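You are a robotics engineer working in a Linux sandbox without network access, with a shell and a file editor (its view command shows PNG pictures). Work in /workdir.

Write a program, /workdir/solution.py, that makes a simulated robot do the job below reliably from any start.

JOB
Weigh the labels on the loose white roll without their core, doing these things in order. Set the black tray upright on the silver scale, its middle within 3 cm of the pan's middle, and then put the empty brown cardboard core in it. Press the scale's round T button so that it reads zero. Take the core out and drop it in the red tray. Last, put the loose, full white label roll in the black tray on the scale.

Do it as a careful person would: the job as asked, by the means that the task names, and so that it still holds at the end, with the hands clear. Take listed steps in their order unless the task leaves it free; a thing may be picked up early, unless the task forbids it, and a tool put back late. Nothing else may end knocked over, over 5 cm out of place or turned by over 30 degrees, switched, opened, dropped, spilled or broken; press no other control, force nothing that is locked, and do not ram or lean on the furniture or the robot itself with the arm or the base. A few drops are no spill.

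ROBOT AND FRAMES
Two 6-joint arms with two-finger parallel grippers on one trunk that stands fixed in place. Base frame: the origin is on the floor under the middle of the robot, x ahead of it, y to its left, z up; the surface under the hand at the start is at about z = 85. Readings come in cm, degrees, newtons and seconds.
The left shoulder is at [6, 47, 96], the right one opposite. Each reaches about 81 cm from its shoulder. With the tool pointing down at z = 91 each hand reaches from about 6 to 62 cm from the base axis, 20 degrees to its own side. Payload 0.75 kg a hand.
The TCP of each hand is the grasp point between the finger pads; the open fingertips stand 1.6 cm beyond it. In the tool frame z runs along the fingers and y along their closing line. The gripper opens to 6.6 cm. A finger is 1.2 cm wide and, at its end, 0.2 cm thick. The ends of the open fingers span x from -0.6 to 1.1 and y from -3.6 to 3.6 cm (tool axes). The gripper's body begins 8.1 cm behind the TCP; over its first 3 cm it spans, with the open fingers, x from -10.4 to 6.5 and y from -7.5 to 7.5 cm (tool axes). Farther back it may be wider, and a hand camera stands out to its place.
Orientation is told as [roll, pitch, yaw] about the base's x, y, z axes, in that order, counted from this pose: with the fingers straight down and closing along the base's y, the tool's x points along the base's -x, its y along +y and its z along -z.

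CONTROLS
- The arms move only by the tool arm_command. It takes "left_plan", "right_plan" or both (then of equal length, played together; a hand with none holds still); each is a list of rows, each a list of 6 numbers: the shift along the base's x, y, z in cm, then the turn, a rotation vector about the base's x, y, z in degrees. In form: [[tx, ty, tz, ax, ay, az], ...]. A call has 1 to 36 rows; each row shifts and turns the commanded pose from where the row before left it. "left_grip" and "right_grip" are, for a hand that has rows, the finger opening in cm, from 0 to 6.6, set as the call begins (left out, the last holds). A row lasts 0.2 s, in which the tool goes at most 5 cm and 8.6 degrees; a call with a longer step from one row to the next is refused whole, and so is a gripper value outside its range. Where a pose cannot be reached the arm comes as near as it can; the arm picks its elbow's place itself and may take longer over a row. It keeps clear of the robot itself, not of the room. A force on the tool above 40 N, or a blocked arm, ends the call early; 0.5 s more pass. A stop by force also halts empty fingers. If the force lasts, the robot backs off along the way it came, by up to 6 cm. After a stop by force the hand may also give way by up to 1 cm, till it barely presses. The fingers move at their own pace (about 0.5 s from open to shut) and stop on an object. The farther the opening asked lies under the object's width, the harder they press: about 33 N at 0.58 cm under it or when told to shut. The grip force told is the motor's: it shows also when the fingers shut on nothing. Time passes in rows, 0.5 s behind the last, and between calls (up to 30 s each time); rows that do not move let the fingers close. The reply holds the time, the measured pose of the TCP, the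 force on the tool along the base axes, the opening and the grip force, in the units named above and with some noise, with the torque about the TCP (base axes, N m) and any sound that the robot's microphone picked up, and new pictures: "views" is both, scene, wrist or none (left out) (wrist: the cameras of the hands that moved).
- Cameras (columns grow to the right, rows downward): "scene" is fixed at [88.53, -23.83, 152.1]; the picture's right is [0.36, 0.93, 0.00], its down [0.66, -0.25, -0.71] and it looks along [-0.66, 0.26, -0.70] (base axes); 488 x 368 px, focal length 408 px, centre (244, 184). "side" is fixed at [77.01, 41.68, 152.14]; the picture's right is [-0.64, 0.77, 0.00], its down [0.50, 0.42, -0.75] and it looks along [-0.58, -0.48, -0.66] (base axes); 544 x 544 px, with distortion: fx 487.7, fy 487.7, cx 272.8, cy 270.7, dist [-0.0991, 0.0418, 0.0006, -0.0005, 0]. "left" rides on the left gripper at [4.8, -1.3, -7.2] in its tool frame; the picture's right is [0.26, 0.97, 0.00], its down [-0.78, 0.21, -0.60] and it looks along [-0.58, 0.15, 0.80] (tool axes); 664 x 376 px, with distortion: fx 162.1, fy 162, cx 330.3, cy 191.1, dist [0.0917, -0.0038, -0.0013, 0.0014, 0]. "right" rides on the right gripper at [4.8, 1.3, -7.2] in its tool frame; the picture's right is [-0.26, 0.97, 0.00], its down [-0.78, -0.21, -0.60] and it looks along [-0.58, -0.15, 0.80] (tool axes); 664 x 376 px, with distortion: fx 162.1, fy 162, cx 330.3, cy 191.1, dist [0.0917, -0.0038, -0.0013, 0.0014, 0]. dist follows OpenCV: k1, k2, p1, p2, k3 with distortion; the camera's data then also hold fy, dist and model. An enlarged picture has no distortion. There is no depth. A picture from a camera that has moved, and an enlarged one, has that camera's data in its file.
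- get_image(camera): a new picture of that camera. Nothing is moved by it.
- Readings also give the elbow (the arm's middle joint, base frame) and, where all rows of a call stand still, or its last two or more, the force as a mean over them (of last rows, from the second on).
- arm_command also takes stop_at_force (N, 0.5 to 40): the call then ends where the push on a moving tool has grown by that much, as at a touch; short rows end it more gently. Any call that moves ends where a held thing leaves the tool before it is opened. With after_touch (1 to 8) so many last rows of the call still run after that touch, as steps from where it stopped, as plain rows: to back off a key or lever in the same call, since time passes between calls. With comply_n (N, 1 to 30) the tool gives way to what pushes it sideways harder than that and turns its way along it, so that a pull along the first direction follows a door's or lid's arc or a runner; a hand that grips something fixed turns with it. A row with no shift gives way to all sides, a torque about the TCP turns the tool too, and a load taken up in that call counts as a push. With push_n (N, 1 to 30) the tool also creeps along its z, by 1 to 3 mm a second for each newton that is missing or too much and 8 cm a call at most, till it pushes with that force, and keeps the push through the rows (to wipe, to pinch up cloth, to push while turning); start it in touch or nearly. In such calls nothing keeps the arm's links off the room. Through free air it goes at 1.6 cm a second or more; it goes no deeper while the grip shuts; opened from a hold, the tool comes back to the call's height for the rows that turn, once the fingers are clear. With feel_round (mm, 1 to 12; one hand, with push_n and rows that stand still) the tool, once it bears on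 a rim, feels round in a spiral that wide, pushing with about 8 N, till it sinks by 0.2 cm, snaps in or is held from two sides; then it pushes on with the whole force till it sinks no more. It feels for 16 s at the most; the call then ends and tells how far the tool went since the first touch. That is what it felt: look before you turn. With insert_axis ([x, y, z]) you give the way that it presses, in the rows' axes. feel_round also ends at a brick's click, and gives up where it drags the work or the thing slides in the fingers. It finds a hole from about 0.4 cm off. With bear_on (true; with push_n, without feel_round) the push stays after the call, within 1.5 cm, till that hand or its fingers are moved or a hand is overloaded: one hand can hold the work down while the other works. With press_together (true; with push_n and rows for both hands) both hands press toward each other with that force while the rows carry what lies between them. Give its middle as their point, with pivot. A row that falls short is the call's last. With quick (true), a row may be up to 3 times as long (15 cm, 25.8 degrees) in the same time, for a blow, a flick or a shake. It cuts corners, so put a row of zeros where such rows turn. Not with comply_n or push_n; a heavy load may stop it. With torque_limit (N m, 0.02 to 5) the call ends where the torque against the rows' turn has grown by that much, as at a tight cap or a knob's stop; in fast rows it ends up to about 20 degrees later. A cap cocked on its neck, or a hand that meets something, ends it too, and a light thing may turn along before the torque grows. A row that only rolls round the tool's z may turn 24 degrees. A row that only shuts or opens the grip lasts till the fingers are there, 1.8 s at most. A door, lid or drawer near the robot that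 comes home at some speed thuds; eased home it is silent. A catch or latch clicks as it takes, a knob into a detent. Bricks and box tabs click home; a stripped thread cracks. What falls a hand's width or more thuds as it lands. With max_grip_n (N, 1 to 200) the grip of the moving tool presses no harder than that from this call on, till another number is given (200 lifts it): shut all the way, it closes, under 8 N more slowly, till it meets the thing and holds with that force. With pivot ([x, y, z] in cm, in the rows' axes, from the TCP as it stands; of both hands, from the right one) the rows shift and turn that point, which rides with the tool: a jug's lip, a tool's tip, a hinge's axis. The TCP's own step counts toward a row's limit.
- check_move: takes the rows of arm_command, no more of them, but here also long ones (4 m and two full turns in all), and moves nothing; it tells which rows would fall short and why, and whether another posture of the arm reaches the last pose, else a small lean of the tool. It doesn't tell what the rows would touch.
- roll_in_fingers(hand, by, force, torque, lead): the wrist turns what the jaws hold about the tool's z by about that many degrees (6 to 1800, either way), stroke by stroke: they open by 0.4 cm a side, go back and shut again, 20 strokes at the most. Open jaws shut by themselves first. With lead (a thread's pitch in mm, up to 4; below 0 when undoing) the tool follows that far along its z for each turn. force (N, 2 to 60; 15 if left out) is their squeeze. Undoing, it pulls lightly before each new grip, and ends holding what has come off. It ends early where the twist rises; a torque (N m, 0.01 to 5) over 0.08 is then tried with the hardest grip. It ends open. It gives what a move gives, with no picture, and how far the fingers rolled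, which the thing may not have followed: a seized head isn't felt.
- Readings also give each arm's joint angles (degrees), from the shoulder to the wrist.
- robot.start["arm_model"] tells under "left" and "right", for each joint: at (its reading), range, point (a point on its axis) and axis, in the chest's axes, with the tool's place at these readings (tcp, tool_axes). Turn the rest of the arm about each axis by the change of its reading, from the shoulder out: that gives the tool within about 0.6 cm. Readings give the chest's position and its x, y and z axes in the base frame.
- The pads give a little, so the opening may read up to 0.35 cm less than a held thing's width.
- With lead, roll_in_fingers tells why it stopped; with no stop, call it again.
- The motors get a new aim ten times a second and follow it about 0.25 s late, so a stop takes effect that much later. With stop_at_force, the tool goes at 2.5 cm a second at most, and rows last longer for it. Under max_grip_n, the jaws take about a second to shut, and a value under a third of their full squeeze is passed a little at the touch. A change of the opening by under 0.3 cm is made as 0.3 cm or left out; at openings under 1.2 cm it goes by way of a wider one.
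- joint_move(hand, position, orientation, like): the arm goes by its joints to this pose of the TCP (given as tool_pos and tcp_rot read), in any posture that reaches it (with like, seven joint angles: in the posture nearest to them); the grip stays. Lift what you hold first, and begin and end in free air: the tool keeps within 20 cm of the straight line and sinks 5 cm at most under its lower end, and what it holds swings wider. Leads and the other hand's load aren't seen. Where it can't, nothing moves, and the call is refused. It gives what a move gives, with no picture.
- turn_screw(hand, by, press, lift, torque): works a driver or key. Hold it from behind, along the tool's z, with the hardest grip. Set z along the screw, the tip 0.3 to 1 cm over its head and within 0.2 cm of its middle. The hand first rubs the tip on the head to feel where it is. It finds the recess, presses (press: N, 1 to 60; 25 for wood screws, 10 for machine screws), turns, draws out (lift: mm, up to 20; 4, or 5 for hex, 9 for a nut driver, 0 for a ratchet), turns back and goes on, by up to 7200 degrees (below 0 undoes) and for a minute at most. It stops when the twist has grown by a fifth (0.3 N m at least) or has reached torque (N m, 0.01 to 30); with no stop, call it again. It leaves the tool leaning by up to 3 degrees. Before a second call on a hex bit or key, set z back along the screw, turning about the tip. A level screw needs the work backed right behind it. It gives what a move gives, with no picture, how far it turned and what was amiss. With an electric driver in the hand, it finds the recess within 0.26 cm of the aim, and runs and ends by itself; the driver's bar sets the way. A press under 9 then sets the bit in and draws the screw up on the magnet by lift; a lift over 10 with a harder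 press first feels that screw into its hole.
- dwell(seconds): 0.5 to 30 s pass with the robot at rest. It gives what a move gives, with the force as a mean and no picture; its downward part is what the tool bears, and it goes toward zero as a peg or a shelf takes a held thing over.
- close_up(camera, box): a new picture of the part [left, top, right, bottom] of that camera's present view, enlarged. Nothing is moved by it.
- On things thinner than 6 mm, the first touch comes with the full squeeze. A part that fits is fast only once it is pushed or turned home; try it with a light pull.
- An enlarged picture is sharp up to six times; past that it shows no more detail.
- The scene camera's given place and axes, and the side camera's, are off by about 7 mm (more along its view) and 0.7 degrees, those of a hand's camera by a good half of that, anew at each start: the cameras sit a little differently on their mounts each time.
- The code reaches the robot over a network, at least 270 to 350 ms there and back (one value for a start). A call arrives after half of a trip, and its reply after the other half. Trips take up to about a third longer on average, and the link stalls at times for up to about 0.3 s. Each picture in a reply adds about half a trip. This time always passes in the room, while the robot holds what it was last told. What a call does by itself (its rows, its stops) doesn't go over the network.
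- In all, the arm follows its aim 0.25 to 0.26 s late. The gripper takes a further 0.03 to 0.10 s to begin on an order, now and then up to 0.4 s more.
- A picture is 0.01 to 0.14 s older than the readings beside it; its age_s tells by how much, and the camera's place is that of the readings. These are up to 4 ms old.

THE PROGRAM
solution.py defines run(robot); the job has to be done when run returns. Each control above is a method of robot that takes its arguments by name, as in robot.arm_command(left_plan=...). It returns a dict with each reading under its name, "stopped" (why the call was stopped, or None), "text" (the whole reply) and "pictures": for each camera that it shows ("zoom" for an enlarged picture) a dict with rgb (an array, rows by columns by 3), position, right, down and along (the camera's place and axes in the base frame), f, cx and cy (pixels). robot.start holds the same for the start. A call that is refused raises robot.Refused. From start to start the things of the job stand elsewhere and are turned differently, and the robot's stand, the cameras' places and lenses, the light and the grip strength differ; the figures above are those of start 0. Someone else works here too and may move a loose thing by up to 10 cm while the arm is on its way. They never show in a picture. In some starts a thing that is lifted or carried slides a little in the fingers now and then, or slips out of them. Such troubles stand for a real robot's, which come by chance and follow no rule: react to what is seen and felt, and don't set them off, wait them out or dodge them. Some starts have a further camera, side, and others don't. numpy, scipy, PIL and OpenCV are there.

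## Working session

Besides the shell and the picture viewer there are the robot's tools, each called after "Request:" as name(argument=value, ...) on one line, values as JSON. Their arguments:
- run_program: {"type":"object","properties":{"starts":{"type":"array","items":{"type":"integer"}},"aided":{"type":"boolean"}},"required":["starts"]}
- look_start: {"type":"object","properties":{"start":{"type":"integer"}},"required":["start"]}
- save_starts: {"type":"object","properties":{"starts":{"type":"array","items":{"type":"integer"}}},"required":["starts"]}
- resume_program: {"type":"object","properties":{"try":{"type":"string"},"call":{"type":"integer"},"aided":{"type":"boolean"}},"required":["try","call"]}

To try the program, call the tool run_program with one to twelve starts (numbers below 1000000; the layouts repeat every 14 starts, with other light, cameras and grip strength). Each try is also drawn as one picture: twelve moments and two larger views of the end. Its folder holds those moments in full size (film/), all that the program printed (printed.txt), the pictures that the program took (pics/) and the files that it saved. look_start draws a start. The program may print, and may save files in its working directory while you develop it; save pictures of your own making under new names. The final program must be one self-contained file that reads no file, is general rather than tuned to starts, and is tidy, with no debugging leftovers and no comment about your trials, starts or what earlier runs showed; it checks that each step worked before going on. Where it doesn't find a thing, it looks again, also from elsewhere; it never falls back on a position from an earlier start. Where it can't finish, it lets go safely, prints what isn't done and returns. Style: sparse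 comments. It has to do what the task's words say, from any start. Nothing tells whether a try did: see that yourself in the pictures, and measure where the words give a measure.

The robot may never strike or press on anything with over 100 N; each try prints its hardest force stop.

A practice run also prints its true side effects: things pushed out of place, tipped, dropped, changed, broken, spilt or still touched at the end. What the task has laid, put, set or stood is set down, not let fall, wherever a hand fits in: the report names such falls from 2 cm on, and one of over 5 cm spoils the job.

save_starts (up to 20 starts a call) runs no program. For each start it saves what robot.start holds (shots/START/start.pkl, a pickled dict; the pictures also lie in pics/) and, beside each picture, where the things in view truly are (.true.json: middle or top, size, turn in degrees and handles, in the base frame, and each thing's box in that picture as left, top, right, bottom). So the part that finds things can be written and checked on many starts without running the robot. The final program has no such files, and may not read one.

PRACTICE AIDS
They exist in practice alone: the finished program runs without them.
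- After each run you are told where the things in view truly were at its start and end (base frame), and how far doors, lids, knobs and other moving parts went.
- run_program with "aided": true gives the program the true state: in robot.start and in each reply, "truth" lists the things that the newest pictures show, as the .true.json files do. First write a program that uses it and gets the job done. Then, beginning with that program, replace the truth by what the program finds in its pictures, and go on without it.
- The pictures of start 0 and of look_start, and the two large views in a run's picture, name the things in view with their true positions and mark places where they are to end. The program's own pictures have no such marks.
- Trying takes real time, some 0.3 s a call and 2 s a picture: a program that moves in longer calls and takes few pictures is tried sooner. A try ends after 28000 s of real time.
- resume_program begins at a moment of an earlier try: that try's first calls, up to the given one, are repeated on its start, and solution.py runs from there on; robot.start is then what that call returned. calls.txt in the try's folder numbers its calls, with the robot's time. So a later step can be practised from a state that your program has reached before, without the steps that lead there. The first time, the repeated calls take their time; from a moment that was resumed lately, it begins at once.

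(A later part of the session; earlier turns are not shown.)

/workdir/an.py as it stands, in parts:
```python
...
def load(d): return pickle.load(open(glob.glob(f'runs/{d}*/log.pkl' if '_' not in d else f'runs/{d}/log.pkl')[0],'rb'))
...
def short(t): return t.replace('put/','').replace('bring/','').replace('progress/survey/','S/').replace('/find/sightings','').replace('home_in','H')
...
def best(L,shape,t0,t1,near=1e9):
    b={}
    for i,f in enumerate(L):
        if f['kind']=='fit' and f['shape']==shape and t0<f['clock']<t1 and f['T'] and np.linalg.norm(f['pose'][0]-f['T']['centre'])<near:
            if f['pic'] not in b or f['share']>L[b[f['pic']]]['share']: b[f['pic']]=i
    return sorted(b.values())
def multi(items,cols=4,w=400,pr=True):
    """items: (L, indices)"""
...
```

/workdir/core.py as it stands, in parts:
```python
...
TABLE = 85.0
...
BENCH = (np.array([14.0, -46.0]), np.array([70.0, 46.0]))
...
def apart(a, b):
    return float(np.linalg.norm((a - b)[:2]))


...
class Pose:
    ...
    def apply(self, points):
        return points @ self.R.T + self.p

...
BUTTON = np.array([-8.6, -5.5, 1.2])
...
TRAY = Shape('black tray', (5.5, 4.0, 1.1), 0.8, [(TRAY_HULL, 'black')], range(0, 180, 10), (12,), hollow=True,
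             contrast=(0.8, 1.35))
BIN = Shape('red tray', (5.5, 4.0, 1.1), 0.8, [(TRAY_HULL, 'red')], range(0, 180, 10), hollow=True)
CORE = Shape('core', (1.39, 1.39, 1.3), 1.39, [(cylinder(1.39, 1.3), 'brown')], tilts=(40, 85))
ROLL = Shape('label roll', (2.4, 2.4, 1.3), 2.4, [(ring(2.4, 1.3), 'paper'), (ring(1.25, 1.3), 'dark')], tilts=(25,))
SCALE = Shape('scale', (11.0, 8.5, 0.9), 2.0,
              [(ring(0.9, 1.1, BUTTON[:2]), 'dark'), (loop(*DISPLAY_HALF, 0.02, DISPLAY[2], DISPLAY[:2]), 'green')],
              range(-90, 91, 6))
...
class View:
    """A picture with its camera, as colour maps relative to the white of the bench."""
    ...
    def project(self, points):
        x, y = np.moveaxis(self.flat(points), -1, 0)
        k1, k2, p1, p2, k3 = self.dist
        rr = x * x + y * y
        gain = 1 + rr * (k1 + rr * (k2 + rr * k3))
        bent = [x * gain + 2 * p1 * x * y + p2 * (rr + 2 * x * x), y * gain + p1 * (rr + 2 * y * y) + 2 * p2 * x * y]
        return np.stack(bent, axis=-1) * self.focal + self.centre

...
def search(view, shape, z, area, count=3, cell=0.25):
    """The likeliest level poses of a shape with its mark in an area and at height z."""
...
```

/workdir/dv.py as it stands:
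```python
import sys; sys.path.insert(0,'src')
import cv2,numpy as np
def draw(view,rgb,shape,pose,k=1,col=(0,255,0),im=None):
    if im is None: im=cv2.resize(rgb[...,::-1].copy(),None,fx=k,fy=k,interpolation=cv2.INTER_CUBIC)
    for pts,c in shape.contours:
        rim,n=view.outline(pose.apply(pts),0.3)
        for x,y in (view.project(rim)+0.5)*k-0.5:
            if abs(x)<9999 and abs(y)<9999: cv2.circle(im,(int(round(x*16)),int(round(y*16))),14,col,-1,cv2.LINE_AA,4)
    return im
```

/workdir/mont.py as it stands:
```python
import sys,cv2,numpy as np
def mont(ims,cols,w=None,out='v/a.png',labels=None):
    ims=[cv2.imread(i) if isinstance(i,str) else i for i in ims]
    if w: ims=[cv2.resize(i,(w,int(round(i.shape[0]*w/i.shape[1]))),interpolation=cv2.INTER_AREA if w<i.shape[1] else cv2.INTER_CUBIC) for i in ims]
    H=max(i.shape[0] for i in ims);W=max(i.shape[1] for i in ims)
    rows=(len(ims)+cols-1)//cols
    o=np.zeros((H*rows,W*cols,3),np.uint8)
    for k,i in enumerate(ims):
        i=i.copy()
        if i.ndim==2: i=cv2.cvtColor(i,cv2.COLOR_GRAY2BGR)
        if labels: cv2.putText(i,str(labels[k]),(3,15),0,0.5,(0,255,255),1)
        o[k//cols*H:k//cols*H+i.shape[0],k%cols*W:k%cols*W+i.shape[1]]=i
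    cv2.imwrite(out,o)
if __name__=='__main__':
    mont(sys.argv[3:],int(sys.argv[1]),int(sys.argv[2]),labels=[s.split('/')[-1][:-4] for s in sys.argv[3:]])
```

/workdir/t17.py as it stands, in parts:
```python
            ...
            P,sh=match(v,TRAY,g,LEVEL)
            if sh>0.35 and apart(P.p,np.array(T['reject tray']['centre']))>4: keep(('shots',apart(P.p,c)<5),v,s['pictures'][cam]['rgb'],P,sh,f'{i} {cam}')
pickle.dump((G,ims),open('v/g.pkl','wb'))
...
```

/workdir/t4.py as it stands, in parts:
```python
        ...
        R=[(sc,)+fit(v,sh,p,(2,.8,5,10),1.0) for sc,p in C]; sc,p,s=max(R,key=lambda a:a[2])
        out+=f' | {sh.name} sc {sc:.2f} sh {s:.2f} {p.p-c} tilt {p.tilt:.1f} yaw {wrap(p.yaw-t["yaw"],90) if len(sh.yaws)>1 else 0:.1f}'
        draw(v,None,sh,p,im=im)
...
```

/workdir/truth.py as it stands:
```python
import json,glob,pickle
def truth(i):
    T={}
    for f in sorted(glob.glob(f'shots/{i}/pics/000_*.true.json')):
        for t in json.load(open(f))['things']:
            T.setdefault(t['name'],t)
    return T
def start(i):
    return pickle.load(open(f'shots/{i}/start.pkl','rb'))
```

Request:
run_program(starts=[16,18,22,13,24,25], aided=true)

```text
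start 16: the program ran to its end; ended at 345 s after 242 calls; force stops 0; side effects: none; picture: runs/015_start16/film.png
truly, at the start (base frame, cm): weighing tray middle [36.6, 25.6, 86.1], turned -135.0 degrees; parts scale pan top [49.8, 0.0, 86.8], turned -90.0 degrees; empty label core middle [42.8, -18.1, 86.3], turned -63.0 degrees; parts scale tare button middle [39.4, -5.5, 86.9], slid to -0.0 (shut 0.0, open 0.2); reject tray middle [29.0, -14.0, 86.1], turned -90.0 degrees; spare label roll middle [31.9, 3.2, 86.3], turned -54.0 degrees; 1000 microfarad 16 volt radial capacitor middle [29.0, -14.0, 86.0], turned 8.0 degrees; 1000 microfarad 16 volt radial capacitor middle [29.0, -16.6, 86.0], turned 16.0 degrees; 1000 microfarad 16 volt radial capacitor middle [29.0, -11.4, 86.0], turned 0.0 degrees; tester cover middle [51.4, -17.8, 92.0], turned to -0.0 degrees (shut 0.0, open 100.0); tester start key middle [50.8, -26.5, 90.2], slid to -0.0 (shut 0.0, open 0.2); parts scale middle [48.0, 0.0, 85.9], turned -90.0 degrees; tester switch middle [50.5, -31.3, 90.8], slid to 0.0 (shut 0.0, open 1.4); tester dial middle [56.8, -27.5, 90.9], turned to 0.0 degrees (shut 0.0, open 120.0); capacitor tester middle [56.0, -24.0, 90.0], turned -90.0 degrees; printer switch middle [53.3, 16.7, 91.3], slid to 0.0 (shut 0.0, open 1.4)
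truly, at the end (base frame, cm): weighing tray middle [49.9, -0.1, 87.9], turned -130.0 degrees; parts scale pan top [49.8, 0.0, 86.8], turned -90.0 degrees; empty label core middle [31.2, -17.8, 87.2], turned -77.0 degrees; parts scale tare button middle [39.4, -5.5, 86.9], slid to -0.0 (shut 0.0, open 0.2); reject tray middle [29.0, -14.0, 86.1], turned -90.0 degrees; spare label roll middle [50.1, 0.3, 88.5], turned -58.0 degrees; 1000 microfarad 16 volt radial capacitor middle [29.0, -16.5, 86.1], turned 16.0 degrees; 1000 microfarad 16 volt radial capacitor middle [29.0, -14.0, 86.0], turned 8.0 degrees; 1000 microfarad 16 volt radial capacitor middle [29.0, -11.4, 86.0], turned 0.0 degrees; tester switch middle [50.5, -31.3, 90.8], slid to 0.0 (shut 0.0, open 1.4); tester start key middle [50.8, -26.5, 90.2], slid to -0.0 (shut 0.0, open 0.2); tester cover middle [51.4, -17.8, 92.0], turned to -0.0 degrees (shut 0.0, open 100.0); print key middle [53.1, 23.5, 90.7], slid to -0.0 (shut 0.0, open 0.2); tester dial middle [56.8, -27.5, 90.9], turned to 0.0 degrees (shut 0.0, open 120.0); printer switch middle [53.3, 16.7, 91.3], slid to 0.0 (shut 0.0, open 1.4); capacitor tester middle [56.0, -24.0, 90.0], turned -90.0 degrees
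truly, parts that move: parts scale tare button slides from 0 (shut) to 2 (open) mm: -0 at the start, -0 to 2 on the way, -0 at the end; tester cover turns from 0 (shut) to 100 (open) degrees: -0 at the start, -0 to -0 on the way, -0 at the end; tester start key slides from 0 (shut) to 2 (open) mm: -0 at the start, -0 to -0 on the way, -0 at the end; tester switch slides from 0 (shut) to 14 (open) mm: 0 at the start, 0 to 0 on the way, 0 at the end; tester dial turns from 0 (shut) to 120 (open) degrees: 0 at the start, 0 to 0 on the way, 0 at the end; printer switch slides from 0 (shut) to 14 (open) mm: 0 at the start, 0 to 0 on the way, 0 at the end; print key slides from 0 (shut) to 2 (open) mm: -0 at the start, -0 to -0 on the way, -0 at the end; printer lid turns from 0 (shut) to 100 (open) degrees: -0 at the start, -0 to -0 on the way, -0 at the end
Next: set the black tray on the scale
  plan black tray left az -45 lean 28 twist -5 tilt 0 off [0. 0. 0.] t 7.3
Next: set the black tray on the scale
  plan black tray left az -49 lean 28 twist -1 tilt 0 off [ 1.16  1.22 -0.08] t 72.9
Next: set the black tray on the scale
  plan black tray left az -50 lean 28 twist 10 tilt 0 off [ 1.06  0.88 -0.11] t 129.4
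Next: put the core in the black tray
  plan core right az 45 lean 28 twist 5 tilt 0 off [ 1.09  1.12 -0.24] t 179.1
Next: zero the scale
Next: drop the core in the red tray
  plan core right az 45 lean 28 twist -5 tilt 0 off [ 1.54  1.38 -0.09] t 251.6
Next: put the label roll in the black tray
  plan label roll left az -45 lean 28 twist -5 tilt 0 off [ 1.74  1.35 -0.02] t 295.8
Done: the scale shows the weight of the labels without their core.
cpu 29 clock 339 calls 242

start 18: the program ran to its end; ended at 222 s after 148 calls; force stops 0; side effects: none; picture: runs/015_start18/film.png
truly, at the start (base frame, cm): weighing tray middle [33.5, 20.1, 86.1], turned -69.0 degrees; parts scale pan top [49.8, 0.0, 86.8], turned -90.0 degrees; empty label core middle [29.0, -5.2, 86.3], turned -39.0 degrees; parts scale tare button middle [39.4, -5.5, 86.9], slid to -0.0 (shut 0.0, open 0.2); reject tray middle [29.0, -14.0, 86.1], turned -90.0 degrees; spare label roll middle [32.2, 9.3, 86.3], turned 7.0 degrees; printer switch middle [53.3, 16.7, 91.3], slid to 0.0 (shut 0.0, open 1.4); print key middle [53.1, 23.5, 90.7], slid to -0.0 (shut 0.0, open 0.2); 1000 microfarad 16 volt radial capacitor middle [29.0, -11.4, 86.0], turned 0.0 degrees; 1000 microfarad 16 volt radial capacitor middle [29.0, -14.0, 86.0], turned 8.0 degrees; 1000 microfarad 16 volt radial capacitor middle [29.0, -16.6, 86.0], turned 16.0 degrees; label printer middle [56.1, 20.0, 87.7], turned -90.0 degrees; printer lid middle [60.3, 20.0, 90.8], turned to -0.0 degrees (shut 0.0, open 100.0); label roll middle [60.6, 20.0, 88.5], turned -90.0 degrees; parts scale middle [48.0, 0.0, 85.9], turned -90.0 degrees; tester cover middle [51.4, -17.8, 92.0], turned to -0.0 degrees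 (shut 0.0, open 100.0)
truly, at the end (base frame, cm): weighing tray middle [49.5, 0.2, 87.9], turned -99.0 degrees; parts scale pan top [49.8, 0.0, 86.8], turned -90.0 degrees; empty label core middle [26.9, -17.3, 87.2], turned -12.0 degrees; parts scale tare button middle [39.4, -5.5, 86.9], slid to -0.0 (shut 0.0, open 0.2); reject tray middle [29.0, -14.0, 86.1], turned -90.0 degrees; spare label roll middle [49.4, 0.4, 88.5], turned 22.0 degrees; 1000 microfarad 16 volt radial capacitor middle [28.6, -17.0, 86.0], turned 16.0 degrees; 1000 microfarad 16 volt radial capacitor middle [29.0, -14.0, 86.0], turned 8.0 degrees; 1000 microfarad 16 volt radial capacitor middle [29.0, -11.4, 86.0], turned 0.0 degrees; tester switch middle [50.5, -31.3, 90.8], slid to 0.0 (shut 0.0, open 1.4); tester start key middle [50.8, -26.5, 90.2], slid to -0.0 (shut 0.0, open 0.2); tester cover middle [51.4, -17.8, 92.0], turned to -0.0 degrees (shut 0.0, open 100.0); print key middle [53.1, 23.5, 90.7], slid to -0.0 (shut 0.0, open 0.2); tester dial middle [56.8, -27.5, 90.9], turned to 0.0 degrees (shut 0.0, open 120.0); printer switch middle [53.3, 16.7, 91.3], slid to 0.0 (shut 0.0, open 1.4); capacitor tester middle [56.0, -24.0, 90.0], turned -90.0 degrees
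truly, parts that move: parts scale tare button slides from 0 (shut) to 2 (open) mm: -0 at the start, -0 to 2 on the way, -0 at the end; printer switch slides from 0 (shut) to 14 (open) mm: 0 at the start, 0 to 0 on the way, 0 at the end; print key slides from 0 (shut) to 2 (open) mm: -0 at the start, -0 to -0 on the way, -0 at the end; printer lid turns from 0 (shut) to 100 (open) degrees: -0 at the start, -0 to -0 on the way, -0 at the end; tester cover turns from 0 (shut) to 100 (open) degrees: -0 at the start, -0 to -0 on the way, -0 at the end; tester switch slides from 0 (shut) to 14 (open) mm: 0 at the start, 0 to 0 on the way, 0 at the end; tester start key slides from 0 (shut) to 2 (open) mm: -0 at the start, -0 to -0 on the way, -0 at the end; tester dial turns from 0 (shut) to 120 (open) degrees: 0 at the start, 0 to 0 on the way, 0 at the end
Next: set the black tray on the scale
  plan black tray left az 21 lean 21 twist -31 tilt 0 off [0. 0. 0.] t 13.7
Next: put the core in the black tray
  plan core left az -60 lean 28 twist 20 tilt 0 off [-1.25  0.9  -0.31] t 64.9
Next: zero the scale
Next: drop the core in the red tray
  plan core right az 30 lean 28 twist 10 tilt 0 off [-1.24  0.35 -0.08] t 135.5
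Next: put the label roll in the black tray
  plan label roll left az -45 lean 28 twist 15 tilt 0 off [-0.97  0.18 -0.04] t 177.3
Done: the scale shows the weight of the labels without their core.
cpu 12 clock 220 calls 148

start 22: the program ran to its end; ended at 237 s after 167 calls; force stops 0; side effects: none; picture: runs/015_start22/film.png
truly, at the start (base frame, cm): weighing tray middle [37.4, 28.6, 86.1], turned 37.0 degrees; parts scale pan top [49.8, 0.0, 86.8], turned -90.0 degrees; empty label core middle [39.0, -27.8, 86.3], turned -168.0 degrees; parts scale tare button middle [39.4, -5.5, 86.9], slid to -0.0 (shut 0.0, open 0.2); reject tray middle [29.0, -14.0, 86.1], turned -90.0 degrees; spare label roll middle [24.4, 10.8, 86.3], turned -149.0 degrees; 1000 microfarad 16 volt radial capacitor middle [29.0, -14.0, 86.0], turned 8.0 degrees; 1000 microfarad 16 volt radial capacitor middle [29.0, -16.6, 86.0], turned 16.0 degrees; 1000 microfarad 16 volt radial capacitor middle [29.0, -11.4, 86.0], turned 0.0 degrees; tester cover middle [51.4, -17.8, 92.0], turned to -0.0 degrees (shut 0.0, open 100.0); tester start key middle [50.8, -26.5, 90.2], slid to -0.0 (shut 0.0, open 0.2); parts scale middle [48.0, 0.0, 85.9], turned -90.0 degrees; tester switch middle [50.5, -31.3, 90.8], slid to 0.0 (shut 0.0, open 1.4); printer switch middle [53.3, 16.7, 91.3], slid to 0.0 (shut 0.0, open 1.4); tester dial middle [56.8, -27.5, 90.9], turned to 0.0 degrees (shut 0.0, open 120.0); capacitor tester middle [56.0, -24.0, 90.0], turned -90.0 degrees
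truly, at the end (base frame, cm): weighing tray middle [49.7, -0.2, 87.9], turned 38.0 degrees; parts scale pan top [49.8, 0.0, 86.8], turned -90.0 degrees; empty label core middle [31.1, -17.8, 87.3], turned -169.0 degrees; parts scale tare button middle [39.4, -5.5, 86.9], slid to -0.0 (shut 0.0, open 0.2); reject tray middle [29.0, -14.0, 86.1], turned -90.0 degrees; spare label roll middle [50.9, 0.1, 88.5], turned -157.0 degrees; 1000 microfarad 16 volt radial capacitor middle [29.2, -17.0, 86.0], turned 17.0 degrees; 1000 microfarad 16 volt radial capacitor middle [29.0, -14.0, 86.0], turned 8.0 degrees; 1000 microfarad 16 volt radial capacitor middle [29.0, -11.4, 86.0], turned 0.0 degrees; tester switch middle [50.5, -31.3, 90.8], slid to 0.0 (shut 0.0, open 1.4); tester start key middle [50.8, -26.5, 90.2], slid to -0.0 (shut 0.0, open 0.2); tester cover middle [51.4, -17.8, 92.0], turned to -0.0 degrees (shut 0.0, open 100.0); print key middle [53.1, 23.5, 90.7], slid to -0.0 (shut 0.0, open 0.2); tester dial middle [56.8, -27.5, 90.9], turned to 0.0 degrees (shut 0.0, open 120.0); printer switch middle [53.3, 16.7, 91.3], slid to 0.0 (shut 0.0, open 1.4); capacitor tester middle [56.0, -24.0, 90.0], turned -90.0 degrees
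truly, parts that move: parts scale tare button slides from 0 (shut) to 2 (open) mm: -0 at the start, -0 to 2 on the way, -0 at the end; tester cover turns from 0 (shut) to 100 (open) degrees: -0 at the start, -0 to -0 on the way, -0 at the end; tester start key slides from 0 (shut) to 2 (open) mm: -0 at the start, -0 to -0 on the way, -0 at the end; tester switch slides from 0 (shut) to 14 (open) mm: 0 at the start, 0 to 0 on the way, 0 at the end; printer switch slides from 0 (shut) to 14 (open) mm: 0 at the start, 0 to 0 on the way, 0 at the end; tester dial turns from 0 (shut) to 120 (open) degrees: 0 at the start, 0 to 0 on the way, 0 at the end; print key slides from 0 (shut) to 2 (open) mm: -0 at the start, -0 to -0 on the way, -0 at the end; printer lid turns from 0 (shut) to 100 (open) degrees: -0 at the start, -0 to -0 on the way, -0 at the end
Next: set the black tray on the scale
  plan black tray left az -52 lean 28 twist 2 tilt 0 off [0. 0. 0.] t 6.7
Next: put the core in the black tray
  plan core right az 30 lean 28 twist 10 tilt 0 off [-0.76 -0.29 -0.36] t 63.6
Next: zero the scale
Next: drop the core in the red tray
  plan core left az -45 lean 42 twist -5 tilt 0 off [-0.29 -0.11 -0.21] t 138.2
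Next: put the label roll in the black tray
  plan label roll left az -45 lean 28 twist -5 tilt 0 off [-0.57 -0.46 -0.4 ] t 182.2
Done: the scale shows the weight of the labels without their core.
cpu 20 clock 232 calls 167

start 13: the program ran to its end; ended at 262 s after 172 calls; force stops 0; side effects: none; picture: runs/015_start13/film.png
truly, at the start (base frame, cm): weighing tray middle [40.7, 30.8, 86.1], turned -137.0 degrees; parts scale pan top [54.8, 5.0, 86.8], turned -90.0 degrees; empty label core middle [47.0, -22.5, 86.3], turned 136.0 degrees; parts scale tare button middle [44.4, -0.5, 86.9], slid to -0.0 (shut 0.0, open 0.2); reject tray middle [34.0, -9.0, 86.1], turned -90.0 degrees; spare label roll middle [39.5, 18.0, 86.3], turned -173.0 degrees; 1000 microfarad 16 volt radial capacitor middle [34.0, -6.4, 86.0], turned 0.0 degrees; 1000 microfarad 16 volt radial capacitor middle [34.0, -9.0, 86.0], turned 8.0 degrees; 1000 microfarad 16 volt radial capacitor middle [34.0, -11.6, 86.0], turned 16.0 degrees; tester cover middle [56.4, -12.8, 92.0], turned to -0.0 degrees (shut 0.0, open 100.0); parts scale middle [53.0, 5.0, 85.9], turned -90.0 degrees; tester start key middle [55.8, -21.5, 90.2], slid to -0.0 (shut 0.0, open 0.2); tester switch middle [55.5, -26.3, 90.8], slid to 0.0 (shut 0.0, open 1.4); printer switch middle [58.3, 21.7, 91.3], slid to 0.0 (shut 0.0, open 1.4); print key middle [58.1, 28.5, 90.7], slid to -0.0 (shut 0.0, open 0.2); tester dial middle [61.8, -22.5, 90.9], turned to 0.0 degrees (shut 0.0, open 120.0)
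truly, at the end (base frame, cm): weighing tray middle [55.8, 6.3, 87.9], turned -142.0 degrees; parts scale pan top [54.8, 5.0, 86.8], turned -90.0 degrees; empty label core middle [36.3, -12.7, 87.2], turned 129.0 degrees; parts scale tare button middle [44.4, -0.5, 86.9], slid to -0.0 (shut 0.0, open 0.2); reject tray middle [34.0, -9.0, 86.1], turned -90.0 degrees; spare label roll middle [56.0, 6.5, 88.5], turned 177.0 degrees; 1000 microfarad 16 volt radial capacitor middle [34.0, -11.6, 86.0], turned 16.0 degrees; 1000 microfarad 16 volt radial capacitor middle [34.0, -9.0, 86.1], turned 8.0 degrees; 1000 microfarad 16 volt radial capacitor middle [34.0, -6.4, 86.1], turned 0.0 degrees; tester switch middle [55.5, -26.3, 90.8], slid to 0.0 (shut 0.0, open 1.4); print key middle [58.1, 28.5, 90.7], slid to -0.0 (shut 0.0, open 0.2); tester start key middle [55.8, -21.5, 90.2], slid to -0.0 (shut 0.0, open 0.2); printer switch middle [58.3, 21.7, 91.3], slid to 0.0 (shut 0.0, open 1.4); tester cover middle [56.4, -12.8, 92.0], turned to -0.0 degrees (shut 0.0, open 100.0); label printer middle [61.1, 25.0, 87.7], turned -90.0 degrees; tester dial middle [61.8, -22.5, 90.9], turned to 0.0 degrees (shut 0.0, open 120.0)
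truly, parts that move: parts scale tare button slides from 0 (shut) to 2 (open) mm: -0 at the start, -0 to 2 on the way, -0 at the end; tester cover turns from 0 (shut) to 100 (open) degrees: -0 at the start, -0 to -0 on the way, -0 at the end; tester start key slides from 0 (shut) to 2 (open) mm: -0 at the start, -0 to -0 on the way, -0 at the end; tester switch slides from 0 (shut) to 14 (open) mm: 0 at the start, 0 to 0 on the way, 0 at the end; printer switch slides from 0 (shut) to 14 (open) mm: 0 at the start, 0 to 0 on the way, 0 at the end; print key slides from 0 (shut) to 2 (open) mm: -0 at the start, -0 to -0 on the way, -0 at the end; tester dial turns from 0 (shut) to 120 (open) degrees: 0 at the start, 0 to 0 on the way, 0 at the end; printer lid turns from 0 (shut) to 100 (open) degrees: -0 at the start, -0 to -0 on the way, -0 at the end
Next: set the black tray on the scale
  plan black tray left az -47 lean 28 twist -3 tilt 0 off [0. 0. 0.] t 7.2
Next: put the core in the black tray
  plan core right az 60 lean 48 twist -20 tilt 0 off [-0.97 -0.23  0.16] t 68.9
Next: zero the scale
Next: drop the core in the red tray
  plan core left az -45 lean 35 twist 5 tilt 0 off [-1.23  0.32 -0.15] t 153.0
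Next: put the label roll in the black tray
  plan label roll left az -45 lean 28 twist 5 tilt 0 off [-1.27 -0.34  0.07] t 199.7
Trouble: the label roll is not where it was expected
Next: put the label roll in the black tray
  plan label roll left az -30 lean 28 twist -10 tilt 0 off [-1.27 -0.34  0.07] t 217.3
Done: the scale shows the weight of the labels without their core.
cpu 18 clock 259 calls 172

start 24: the program ran to its end; ended at 241 s after 167 calls; force stops 0; side effects: none; picture: runs/015_start24/film.png
truly, at the start (base frame, cm): weighing tray middle [33.6, 24.7, 86.1], turned 45.0 degrees; parts scale pan top [49.8, 5.0, 86.8], turned -90.0 degrees; empty label core middle [37.7, -12.0, 86.3], turned 8.0 degrees; parts scale tare button middle [39.4, -0.5, 86.9], slid to -0.0 (shut 0.0, open 0.2); reject tray middle [29.0, -9.0, 86.1], turned -90.0 degrees; spare label roll middle [31.5, 5.8, 86.3], turned 122.0 degrees; 1000 microfarad 16 volt radial capacitor middle [29.0, -11.6, 86.0], turned 16.0 degrees; 1000 microfarad 16 volt radial capacitor middle [29.0, -9.0, 86.0], turned 8.0 degrees; 1000 microfarad 16 volt radial capacitor middle [29.0, -6.4, 86.0], turned 0.0 degrees; tester cover middle [51.4, -12.8, 92.0], turned to -0.0 degrees (shut 0.0, open 100.0); tester start key middle [50.8, -21.5, 90.2], slid to -0.0 (shut 0.0, open 0.2); tester switch middle [50.5, -26.3, 90.8], slid to 0.0 (shut 0.0, open 1.4); printer switch middle [53.3, 21.7, 91.3], slid to 0.0 (shut 0.0, open 1.4); parts scale middle [48.0, 5.0, 85.9], turned -90.0 degrees; print key middle [53.1, 28.5, 90.7], slid to -0.0 (shut 0.0, open 0.2); tester dial middle [56.8, -22.5, 90.9], turned to 0.0 degrees (shut 0.0, open 120.0)
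truly, at the end (base frame, cm): weighing tray middle [49.1, 5.7, 87.9], turned 42.0 degrees; parts scale pan top [49.8, 5.0, 86.8], turned -90.0 degrees; empty label core middle [31.3, -12.7, 87.2], turned 20.0 degrees; parts scale tare button middle [39.4, -0.5, 86.9], slid to -0.0 (shut 0.0, open 0.2); reject tray middle [29.0, -9.0, 86.1], turned -90.0 degrees; spare label roll middle [48.9, 5.5, 88.5], turned 127.0 degrees; 1000 microfarad 16 volt radial capacitor middle [28.9, -11.6, 86.0], turned 17.0 degrees; tester switch middle [50.5, -26.3, 90.8], slid to 0.0 (shut 0.0, open 1.4); 1000 microfarad 16 volt radial capacitor middle [29.0, -9.0, 86.0], turned 8.0 degrees; print key middle [53.1, 28.5, 90.7], slid to -0.0 (shut 0.0, open 0.2); tester start key middle [50.8, -21.5, 90.2], slid to -0.0 (shut 0.0, open 0.2); 1000 microfarad 16 volt radial capacitor middle [29.0, -6.4, 86.0], turned 0.0 degrees; printer switch middle [53.3, 21.7, 91.3], slid to 0.0 (shut 0.0, open 1.4); tester cover middle [51.4, -12.8, 92.0], turned to -0.0 degrees (shut 0.0, open 100.0); tester dial middle [56.8, -22.5, 90.9], turned to 0.0 degrees (shut 0.0, open 120.0); label printer middle [56.1, 25.0, 87.7], turned -90.0 degrees
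truly, parts that move: parts scale tare button slides from 0 (shut) to 2 (open) mm: -0 at the start, -0 to 2 on the way, -0 at the end; tester cover turns from 0 (shut) to 100 (open) degrees: -0 at the start, -0 to -0 on the way, -0 at the end; tester start key slides from 0 (shut) to 2 (open) mm: -0 at the start, -0 to -0 on the way, -0 at the end; tester switch slides from 0 (shut) to 14 (open) mm: 0 at the start, 0 to 0 on the way, 0 at the end; printer switch slides from 0 (shut) to 14 (open) mm: 0 at the start, 0 to 0 on the way, 0 at the end; print key slides from 0 (shut) to 2 (open) mm: -0 at the start, -0 to -0 on the way, -0 at the end; tester dial turns from 0 (shut) to 120 (open) degrees: 0 at the start, 0 to 0 on the way, 0 at the end; printer lid turns from 0 (shut) to 100 (open) degrees: -0 at the start, -0 to -0 on the way, -0 at the end
Next: set the black tray on the scale
  plan black tray left az -46 lean 21 twist -4 tilt 0 off [0. 0. 0.] t 6.5
Next: put the core in the black tray
  plan core right az 30 lean 35 twist 10 tilt 0 off [-2.67 -0.26  0.04] t 66.4
Next: zero the scale
Next: drop the core in the red tray
  plan core left az -45 lean 28 twist -5 tilt 0 off [-1.97 -1.14 -0.01] t 152.7
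Next: put the label roll in the black tray
  plan label roll left az -45 lean 21 twist 5 tilt 0 off [-1.62 -1.07  0.43] t 198.5
Done: the scale shows the weight of the labels without their core.
cpu 19 clock 239 calls 167

start 25: the program ran to its end; ended at 216 s after 138 calls; force stops 0; side effects: none; picture: runs/015_start25/film.png
truly, at the start (base frame, cm): weighing tray middle [36.9, 28.1, 86.1], turned 74.0 degrees; parts scale pan top [49.8, 0.0, 86.8], turned -90.0 degrees; empty label core middle [29.7, -22.7, 86.3], turned 80.0 degrees; parts scale tare button middle [39.4, -5.5, 86.9], slid to -0.0 (shut 0.0, open 0.2); reject tray middle [29.0, -14.0, 86.1], turned -90.0 degrees; spare label roll middle [26.5, 9.3, 86.3], turned 119.0 degrees; 1000 microfarad 16 volt radial capacitor middle [29.0, -14.0, 86.0], turned 8.0 degrees; 1000 microfarad 16 volt radial capacitor middle [29.0, -16.6, 86.0], turned 16.0 degrees; 1000 microfarad 16 volt radial capacitor middle [29.0, -11.4, 86.0], turned 0.0 degrees; tester cover middle [51.4, -17.8, 92.0], turned to -0.0 degrees (shut 0.0, open 100.0); tester start key middle [50.8, -26.5, 90.2], slid to -0.0 (shut 0.0, open 0.2); tester switch middle [50.5, -31.3, 90.8], slid to 0.0 (shut 0.0, open 1.4); parts scale middle [48.0, 0.0, 85.9], turned -90.0 degrees; printer switch middle [53.3, 16.7, 91.3], slid to 0.0 (shut 0.0, open 1.4); tester dial middle [56.8, -27.5, 90.9], turned to 0.0 degrees (shut 0.0, open 120.0); capacitor tester middle [56.0, -24.0, 90.0], turned -90.0 degrees
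truly, at the end (base frame, cm): weighing tray middle [49.8, 0.3, 87.9], turned 59.0 degrees; parts scale pan top [49.8, 0.0, 86.8], turned -90.0 degrees; empty label core middle [31.2, -17.8, 86.7], turned 77.0 degrees; parts scale tare button middle [39.4, -5.5, 86.9], slid to -0.0 (shut 0.0, open 0.2); reject tray middle [29.0, -14.0, 86.1], turned -90.0 degrees; spare label roll middle [49.8, 0.4, 88.5], turned 124.0 degrees; 1000 microfarad 16 volt radial capacitor middle [29.0, -16.6, 86.0], turned 17.0 degrees; 1000 microfarad 16 volt radial capacitor middle [29.0, -14.0, 86.0], turned 8.0 degrees; 1000 microfarad 16 volt radial capacitor middle [29.0, -11.4, 86.0], turned 0.0 degrees; tester switch middle [50.5, -31.3, 90.8], slid to 0.0 (shut 0.0, open 1.4); tester start key middle [50.8, -26.5, 90.2], slid to -0.0 (shut 0.0, open 0.2); print key middle [53.1, 23.5, 90.7], slid to -0.0 (shut 0.0, open 0.2); tester cover middle [51.4, -17.8, 92.0], turned to -0.0 degrees (shut 0.0, open 100.0); tester dial middle [56.8, -27.5, 90.9], turned to 0.0 degrees (shut 0.0, open 120.0); printer switch middle [53.3, 16.7, 91.3], slid to 0.0 (shut 0.0, open 1.4); capacitor tester middle [56.0, -24.0, 90.0], turned -90.0 degrees
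truly, parts that move: parts scale tare button slides from 0 (shut) to 2 (open) mm: -0 at the start, -0 to 2 on the way, -0 at the end; tester cover turns from 0 (shut) to 100 (open) degrees: -0 at the start, -0 to -0 on the way, -0 at the end; tester start key slides from 0 (shut) to 2 (open) mm: -0 at the start, -0 to -0 on the way, -0 at the end; tester switch slides from 0 (shut) to 14 (open) mm: 0 at the start, 0 to 0 on the way, 0 at the end; printer switch slides from 0 (shut) to 14 (open) mm: 0 at the start, 0 to 0 on the way, 0 at the end; tester dial turns from 0 (shut) to 120 (open) degrees: 0 at the start, 0 to 0 on the way, 0 at the end; print key slides from 0 (shut) to 2 (open) mm: -0 at the start, -0 to -0 on the way, -0 at the end; printer lid turns from 0 (shut) to 100 (open) degrees: -0 at the start, -0 to -0 on the way, -0 at the end
Next: set the black tray on the scale
  plan black tray left az -16 lean 28 twist -14 tilt 0 off [0. 0. 0.] t 6.9
Next: put the core in the black tray
  plan core right az 60 lean 28 twist -10 tilt 0 off [ 0.25  1.64 -0.01] t 56.3
Next: zero the scale
Next: drop the core in the red tray
  plan core right az 15 lean 35 twist 25 tilt 0 off [-0.02  1.96 -0.33] t 128.4
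Next: put the label roll in the black tray
  plan label roll left az -45 lean 28 twist 5 tilt 0 off [-0.08  1.6   0.12] t 172.3
Done: the scale shows the weight of the labels without their core.
cpu 12 clock 214 calls 138
```

```bash
cd /workdir; python3 - <<'E'
from an import *
L=load('015_start16')
P=[f for f in L if f['kind']=='arm_command' and 50<f['clock']<182 and ('release' in f['tag'] or 'carry' in f['tag'])]
for f in P: print(int(f['clock']),short(f['tag']),f['left_tool_pos'],f['T']['weighing tray']['centre'])
print([ (round(f['share'],2),f['shape'],(f['pose'][0]-f['T']['centre']).round(2)) for f in L if f['kind']=='fit' and f['tag'].endswith('register')])
M=load('015_start13')
multi([(L,best(L,'black tray',66,74)+best(L,'black tray',125,131)+best(L,'black tray',175,181)),(M,best(M,'label roll',205,216))],5,320)
E
```

```text
54 carry/_move/move [46.86, -1.69, 91.09] [51.2, 1.6, 90.1]
66 set_down/release/grip [47.05, -1.64, 89.04] [51.4, 1.7, 87.9]
100 carry/settle/_move/move [47.49, -1.91, 90.77] [51.5, 1.7, 89.6]
102 carry/_move/move [45.29, -3.65, 91.06] [49.4, -0.1, 89.9]
109 carry/_move/move [46.78, -1.72, 91.03] [50.9, 1.8, 89.9]
122 set_down/release/grip [46.7, -1.61, 89.04] [50.8, 1.9, 87.9]
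156 carry/settle/_move/move [54.75, 5.54, 90.66] [51.0, 1.9, 89.4]
158 carry/_move/move [52.68, 4.1, 91.14] [49.5, -0.1, 89.9]
172 set_down/release/grip [52.89, 3.99, 89.17] [49.8, -0.2, 87.9]
[(0.98, 'red tray', array([ 0.04, -0.01,  1.58])), (0.17, 'red tray', array([-2.31, -1.22,  0.17])), (0.88, 'scale', array([-1.45, -1.21, -0.  ])), (0.33, 'scale', array([15.46, 18.45, -0.  ]))]
139 t73 S/find/unmoved scene black tray 0.00 [-16.16  22.63  -1.79] tilt 0
140 t73 S/find/unmoved side black tray 0.00 [-16.16  22.63  -1.79] tilt 0
142 t73 S/match zoom black tray 0.95 [-1.21 -0.95  0.02] tilt 0
230 t129 S/find/unmoved scene black tray 0.74 [-1.34 -1.19  0.01] tilt 0
231 t129 S/find/unmoved side black tray 0.06 [ 0.   -1.35  0.02] tilt 0
233 t129 S/match zoom black tray 0.95 [-1.21 -0.92  0.02] tilt 0
303 t179 S/find/unmoved scene black tray 0.26 [0.07 0.58 0.02] tilt 0
305 t179 S/find/unmoved side black tray 0.70 [-0.06  0.98  0.02] tilt 0
310 t179 S/match/best_of zoom black tray 0.52 [0.62 1.19 0.02] tilt 13
317 t179 S/match zoom black tray 0.98 [-1.23 -0.96  0.04] tilt 0
392 t208 pick/H/spot/match left label roll 0.81 [ 0.85 -0.3  -0.4 ] tilt 3
404 t211 pick/H/spot/match/best_of left label roll 0.27 [-6.93 -6.26  0.56] tilt 58
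```

View /workdir/v/a.png

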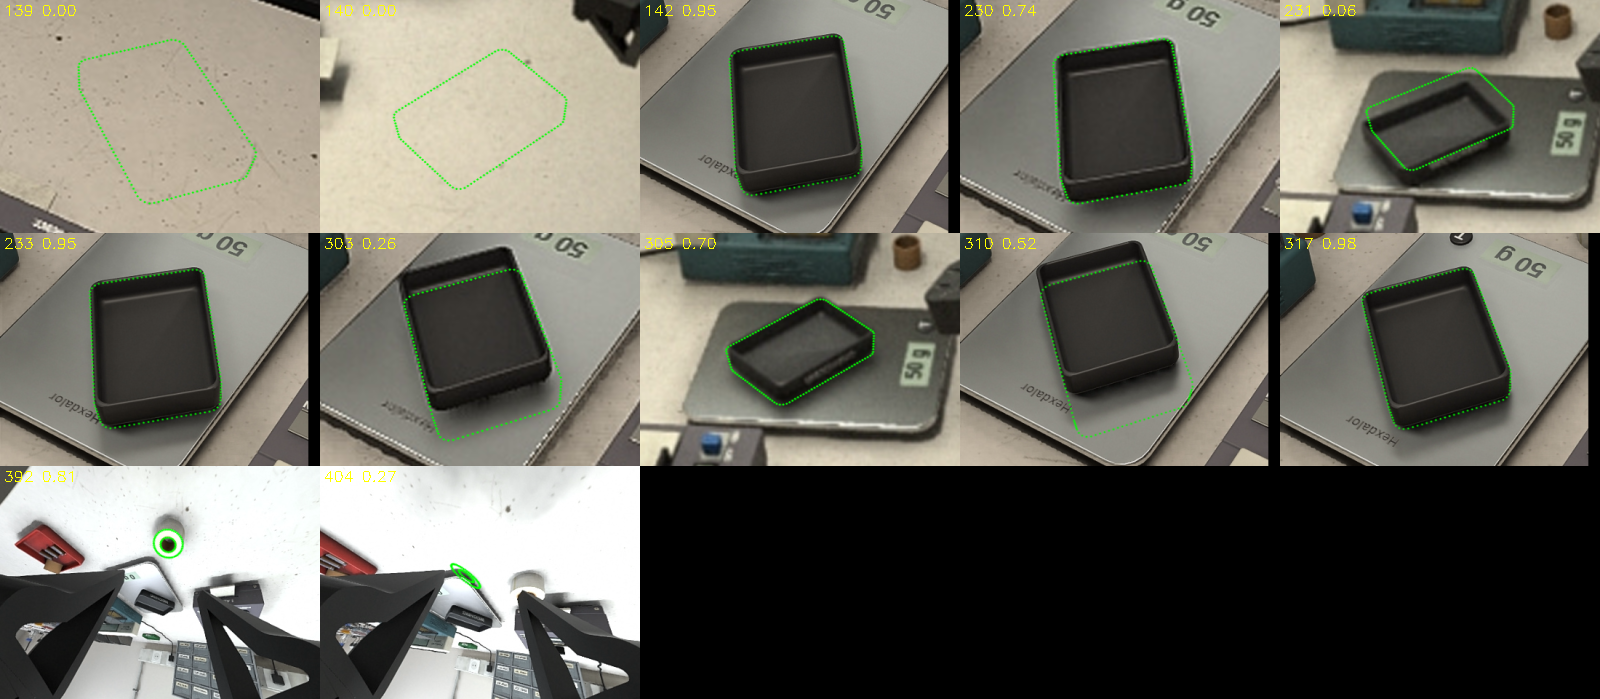

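```bash
cd /workdir; cat > t21.py <<'E'
from an import *
from truth import *
from multiprocessing import Pool
N={TRAY:'weighing tray',BIN:'reject tray',CORE:'empty label core',ROLL:'spare label roll',SCALE:'parts scale'}
def one(a):
    i,target=a; s=start(i); T=truth(i); o=[]
    for cam in('scene','side'):
        p=dict(s['pictures'][cam]); v=View(p)
        if target: p['rgb']=np.clip(p['rgb']*(target/v.white.mean()),0,255).astype(np.uint8); v=View(p)
        for k,(sh,n) in enumerate(N.items()):
            c=np.array(T[n]['centre']); C=search(v,sh,TABLE+sh.half[2],BENCH,4)
            r=[j for j,(sc,g) in enumerate(C) if apart(g.p,c)<4]
            o.append((i,cam=='side',k,r[0] if r else 9,C[r[0]][0] if r else 0,max([sc for j,(sc,g) in enumerate(C) if apart(g.p,c)>=4],default=0)))
    return o
if __name__=='__main__':
    with Pool(2) as P:
        for t in map(int,sys.argv[1].split(',')):
            R=np.array(sum(P.map(one,[(i,t) for i in range(60)]),[]),float)
            for k,sh in enumerate(N):
                print(t,sh.name,*[f"| {['scene','side'][c]} rank>0 {R[m&(R[:,3]>0)&(R[:,3]<9),0].astype(int).tolist()[:6]} lost {R[m&(R[:,3]==9),0].astype(int).tolist()[:6]} true {np.percentile(R[m,4],[5,50])} false {np.percentile(R[m,5],[50,100])}" for c in (0,1) for m in [(R[:,1]==c)&(R[:,2]==k)]])
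E
time python3 t21.py 0,250
```

```text
0 black tray | scene rank>0 [] lost [] true [0.9  0.96] false [0.63 0.79] | side rank>0 [] lost [] true [0.93 0.96] false [0.64 0.81]
0 red tray | scene rank>0 [] lost [] true [0.86 0.93] false [0.39 0.5 ] | side rank>0 [] lost [] true [0.88 0.93] false [0.36 0.49]
0 core | scene rank>0 [1, 2, 3, 9, 10, 11] lost [] true [0.55 0.92] false [0.83 0.98] | side rank>0 [1, 3, 5, 9, 13, 20] lost [] true [0.4  0.98] false [0.84 0.94]
0 label roll | scene rank>0 [] lost [] true [0.96 0.97] false [0.52 0.82] | side rank>0 [6] lost [] true [0.95 0.97] false [0.51 0.76]
0 scale | scene rank>0 [15, 34, 37, 51] lost [] true [0.64 0.88] false [0.66 0.75] | side rank>0 [2, 7, 10, 16, 17, 24] lost [6, 28, 40, 54] true [0.   0.87] false [0.7  0.77]
250 black tray | scene rank>0 [] lost [4] true [0.89 0.96] false [0.62 0.79] | side rank>0 [] lost [] true [0.9  0.96] false [0.64 0.81]
250 red tray | scene rank>0 [] lost [] true [0.88 0.94] false [0.4 0.5] | side rank>0 [] lost [] true [0.89 0.94] false [0.35 0.49]
250 core | scene rank>0 [0, 1, 2, 9, 10, 11] lost [4] true [0.55 0.96] false [0.86 0.98] | side rank>0 [1, 2, 3, 4, 5, 9] lost [] true [0.41 0.98] false [0.89 0.97]
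250 label roll | scene rank>0 [] lost [] true [0.83 0.96] false [0.51 0.7 ] | side rank>0 [6] lost [] true [0.76 0.97] false [0.51 0.74]
250 scale | scene rank>0 [13, 15, 16, 34] lost [22, 39] true [0.6  0.88] false [0.66 0.75] | side rank>0 [10, 16, 17, 27, 31, 36] lost [6, 11, 28, 40, 54] true [0.   0.87] false [0.66 0.77]
real	5m35.324s
user	9m6.328s
sys	0m3.703s
```

```bash
cd /workdir; python3 - <<'E'
from an import *
from truth import *
W=np.array([[View(start(i)['pictures'][c]).white for c in ('scene','side','left','right')] for i in range(60)])
ch=np.hypot(np.log(W[...,0]/W[...,1]),np.log(W[...,1]/W[...,2])); print(np.percentile(ch,[5,50,95,100]),ch[4],W[4,0])
I=[];lab=[]
for i,cam in [(15,'scene'),(34,'scene'),(37,'scene'),(6,'side'),(28,'side'),(16,'side')]:
    p=start(i)['pictures'][cam]; v=View(p); im=p['rgb'][...,::-1].copy(); im=cv2.resize(im,None,fx=2,fy=2,interpolation=cv2.INTER_CUBIC)
    for k,(sc,g) in enumerate(search(v,SCALE,85.9,BENCH,4)):
        for pts,_ in SCALE.contours: cv2.polylines(im,[(v.project(g.apply(pts))*2).astype(np.int32)],True,(0,0,255),1)
        cv2.putText(im,f'{sc:.2f}',tuple((v.project(g.apply(BUTTON))*2).astype(int).tolist()),0,0.6,(255,0,0),2)
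    c=(v.project(np.array([50,0,86.]))*2).astype(int); im=im[max(c[1]-220,0):c[1]+220,max(c[0]-330,0):c[0]+330]; I.append(cv2.resize(im,(530,353))); lab.append(f'{i} {cam}')
mont(I,3,530,out='v/a.png',labels=lab)
E
```

```text
[0.03 0.1  0.17 0.31] [0.27 0.19 0.12 0.15] [227.36 186.43 156.05]
```

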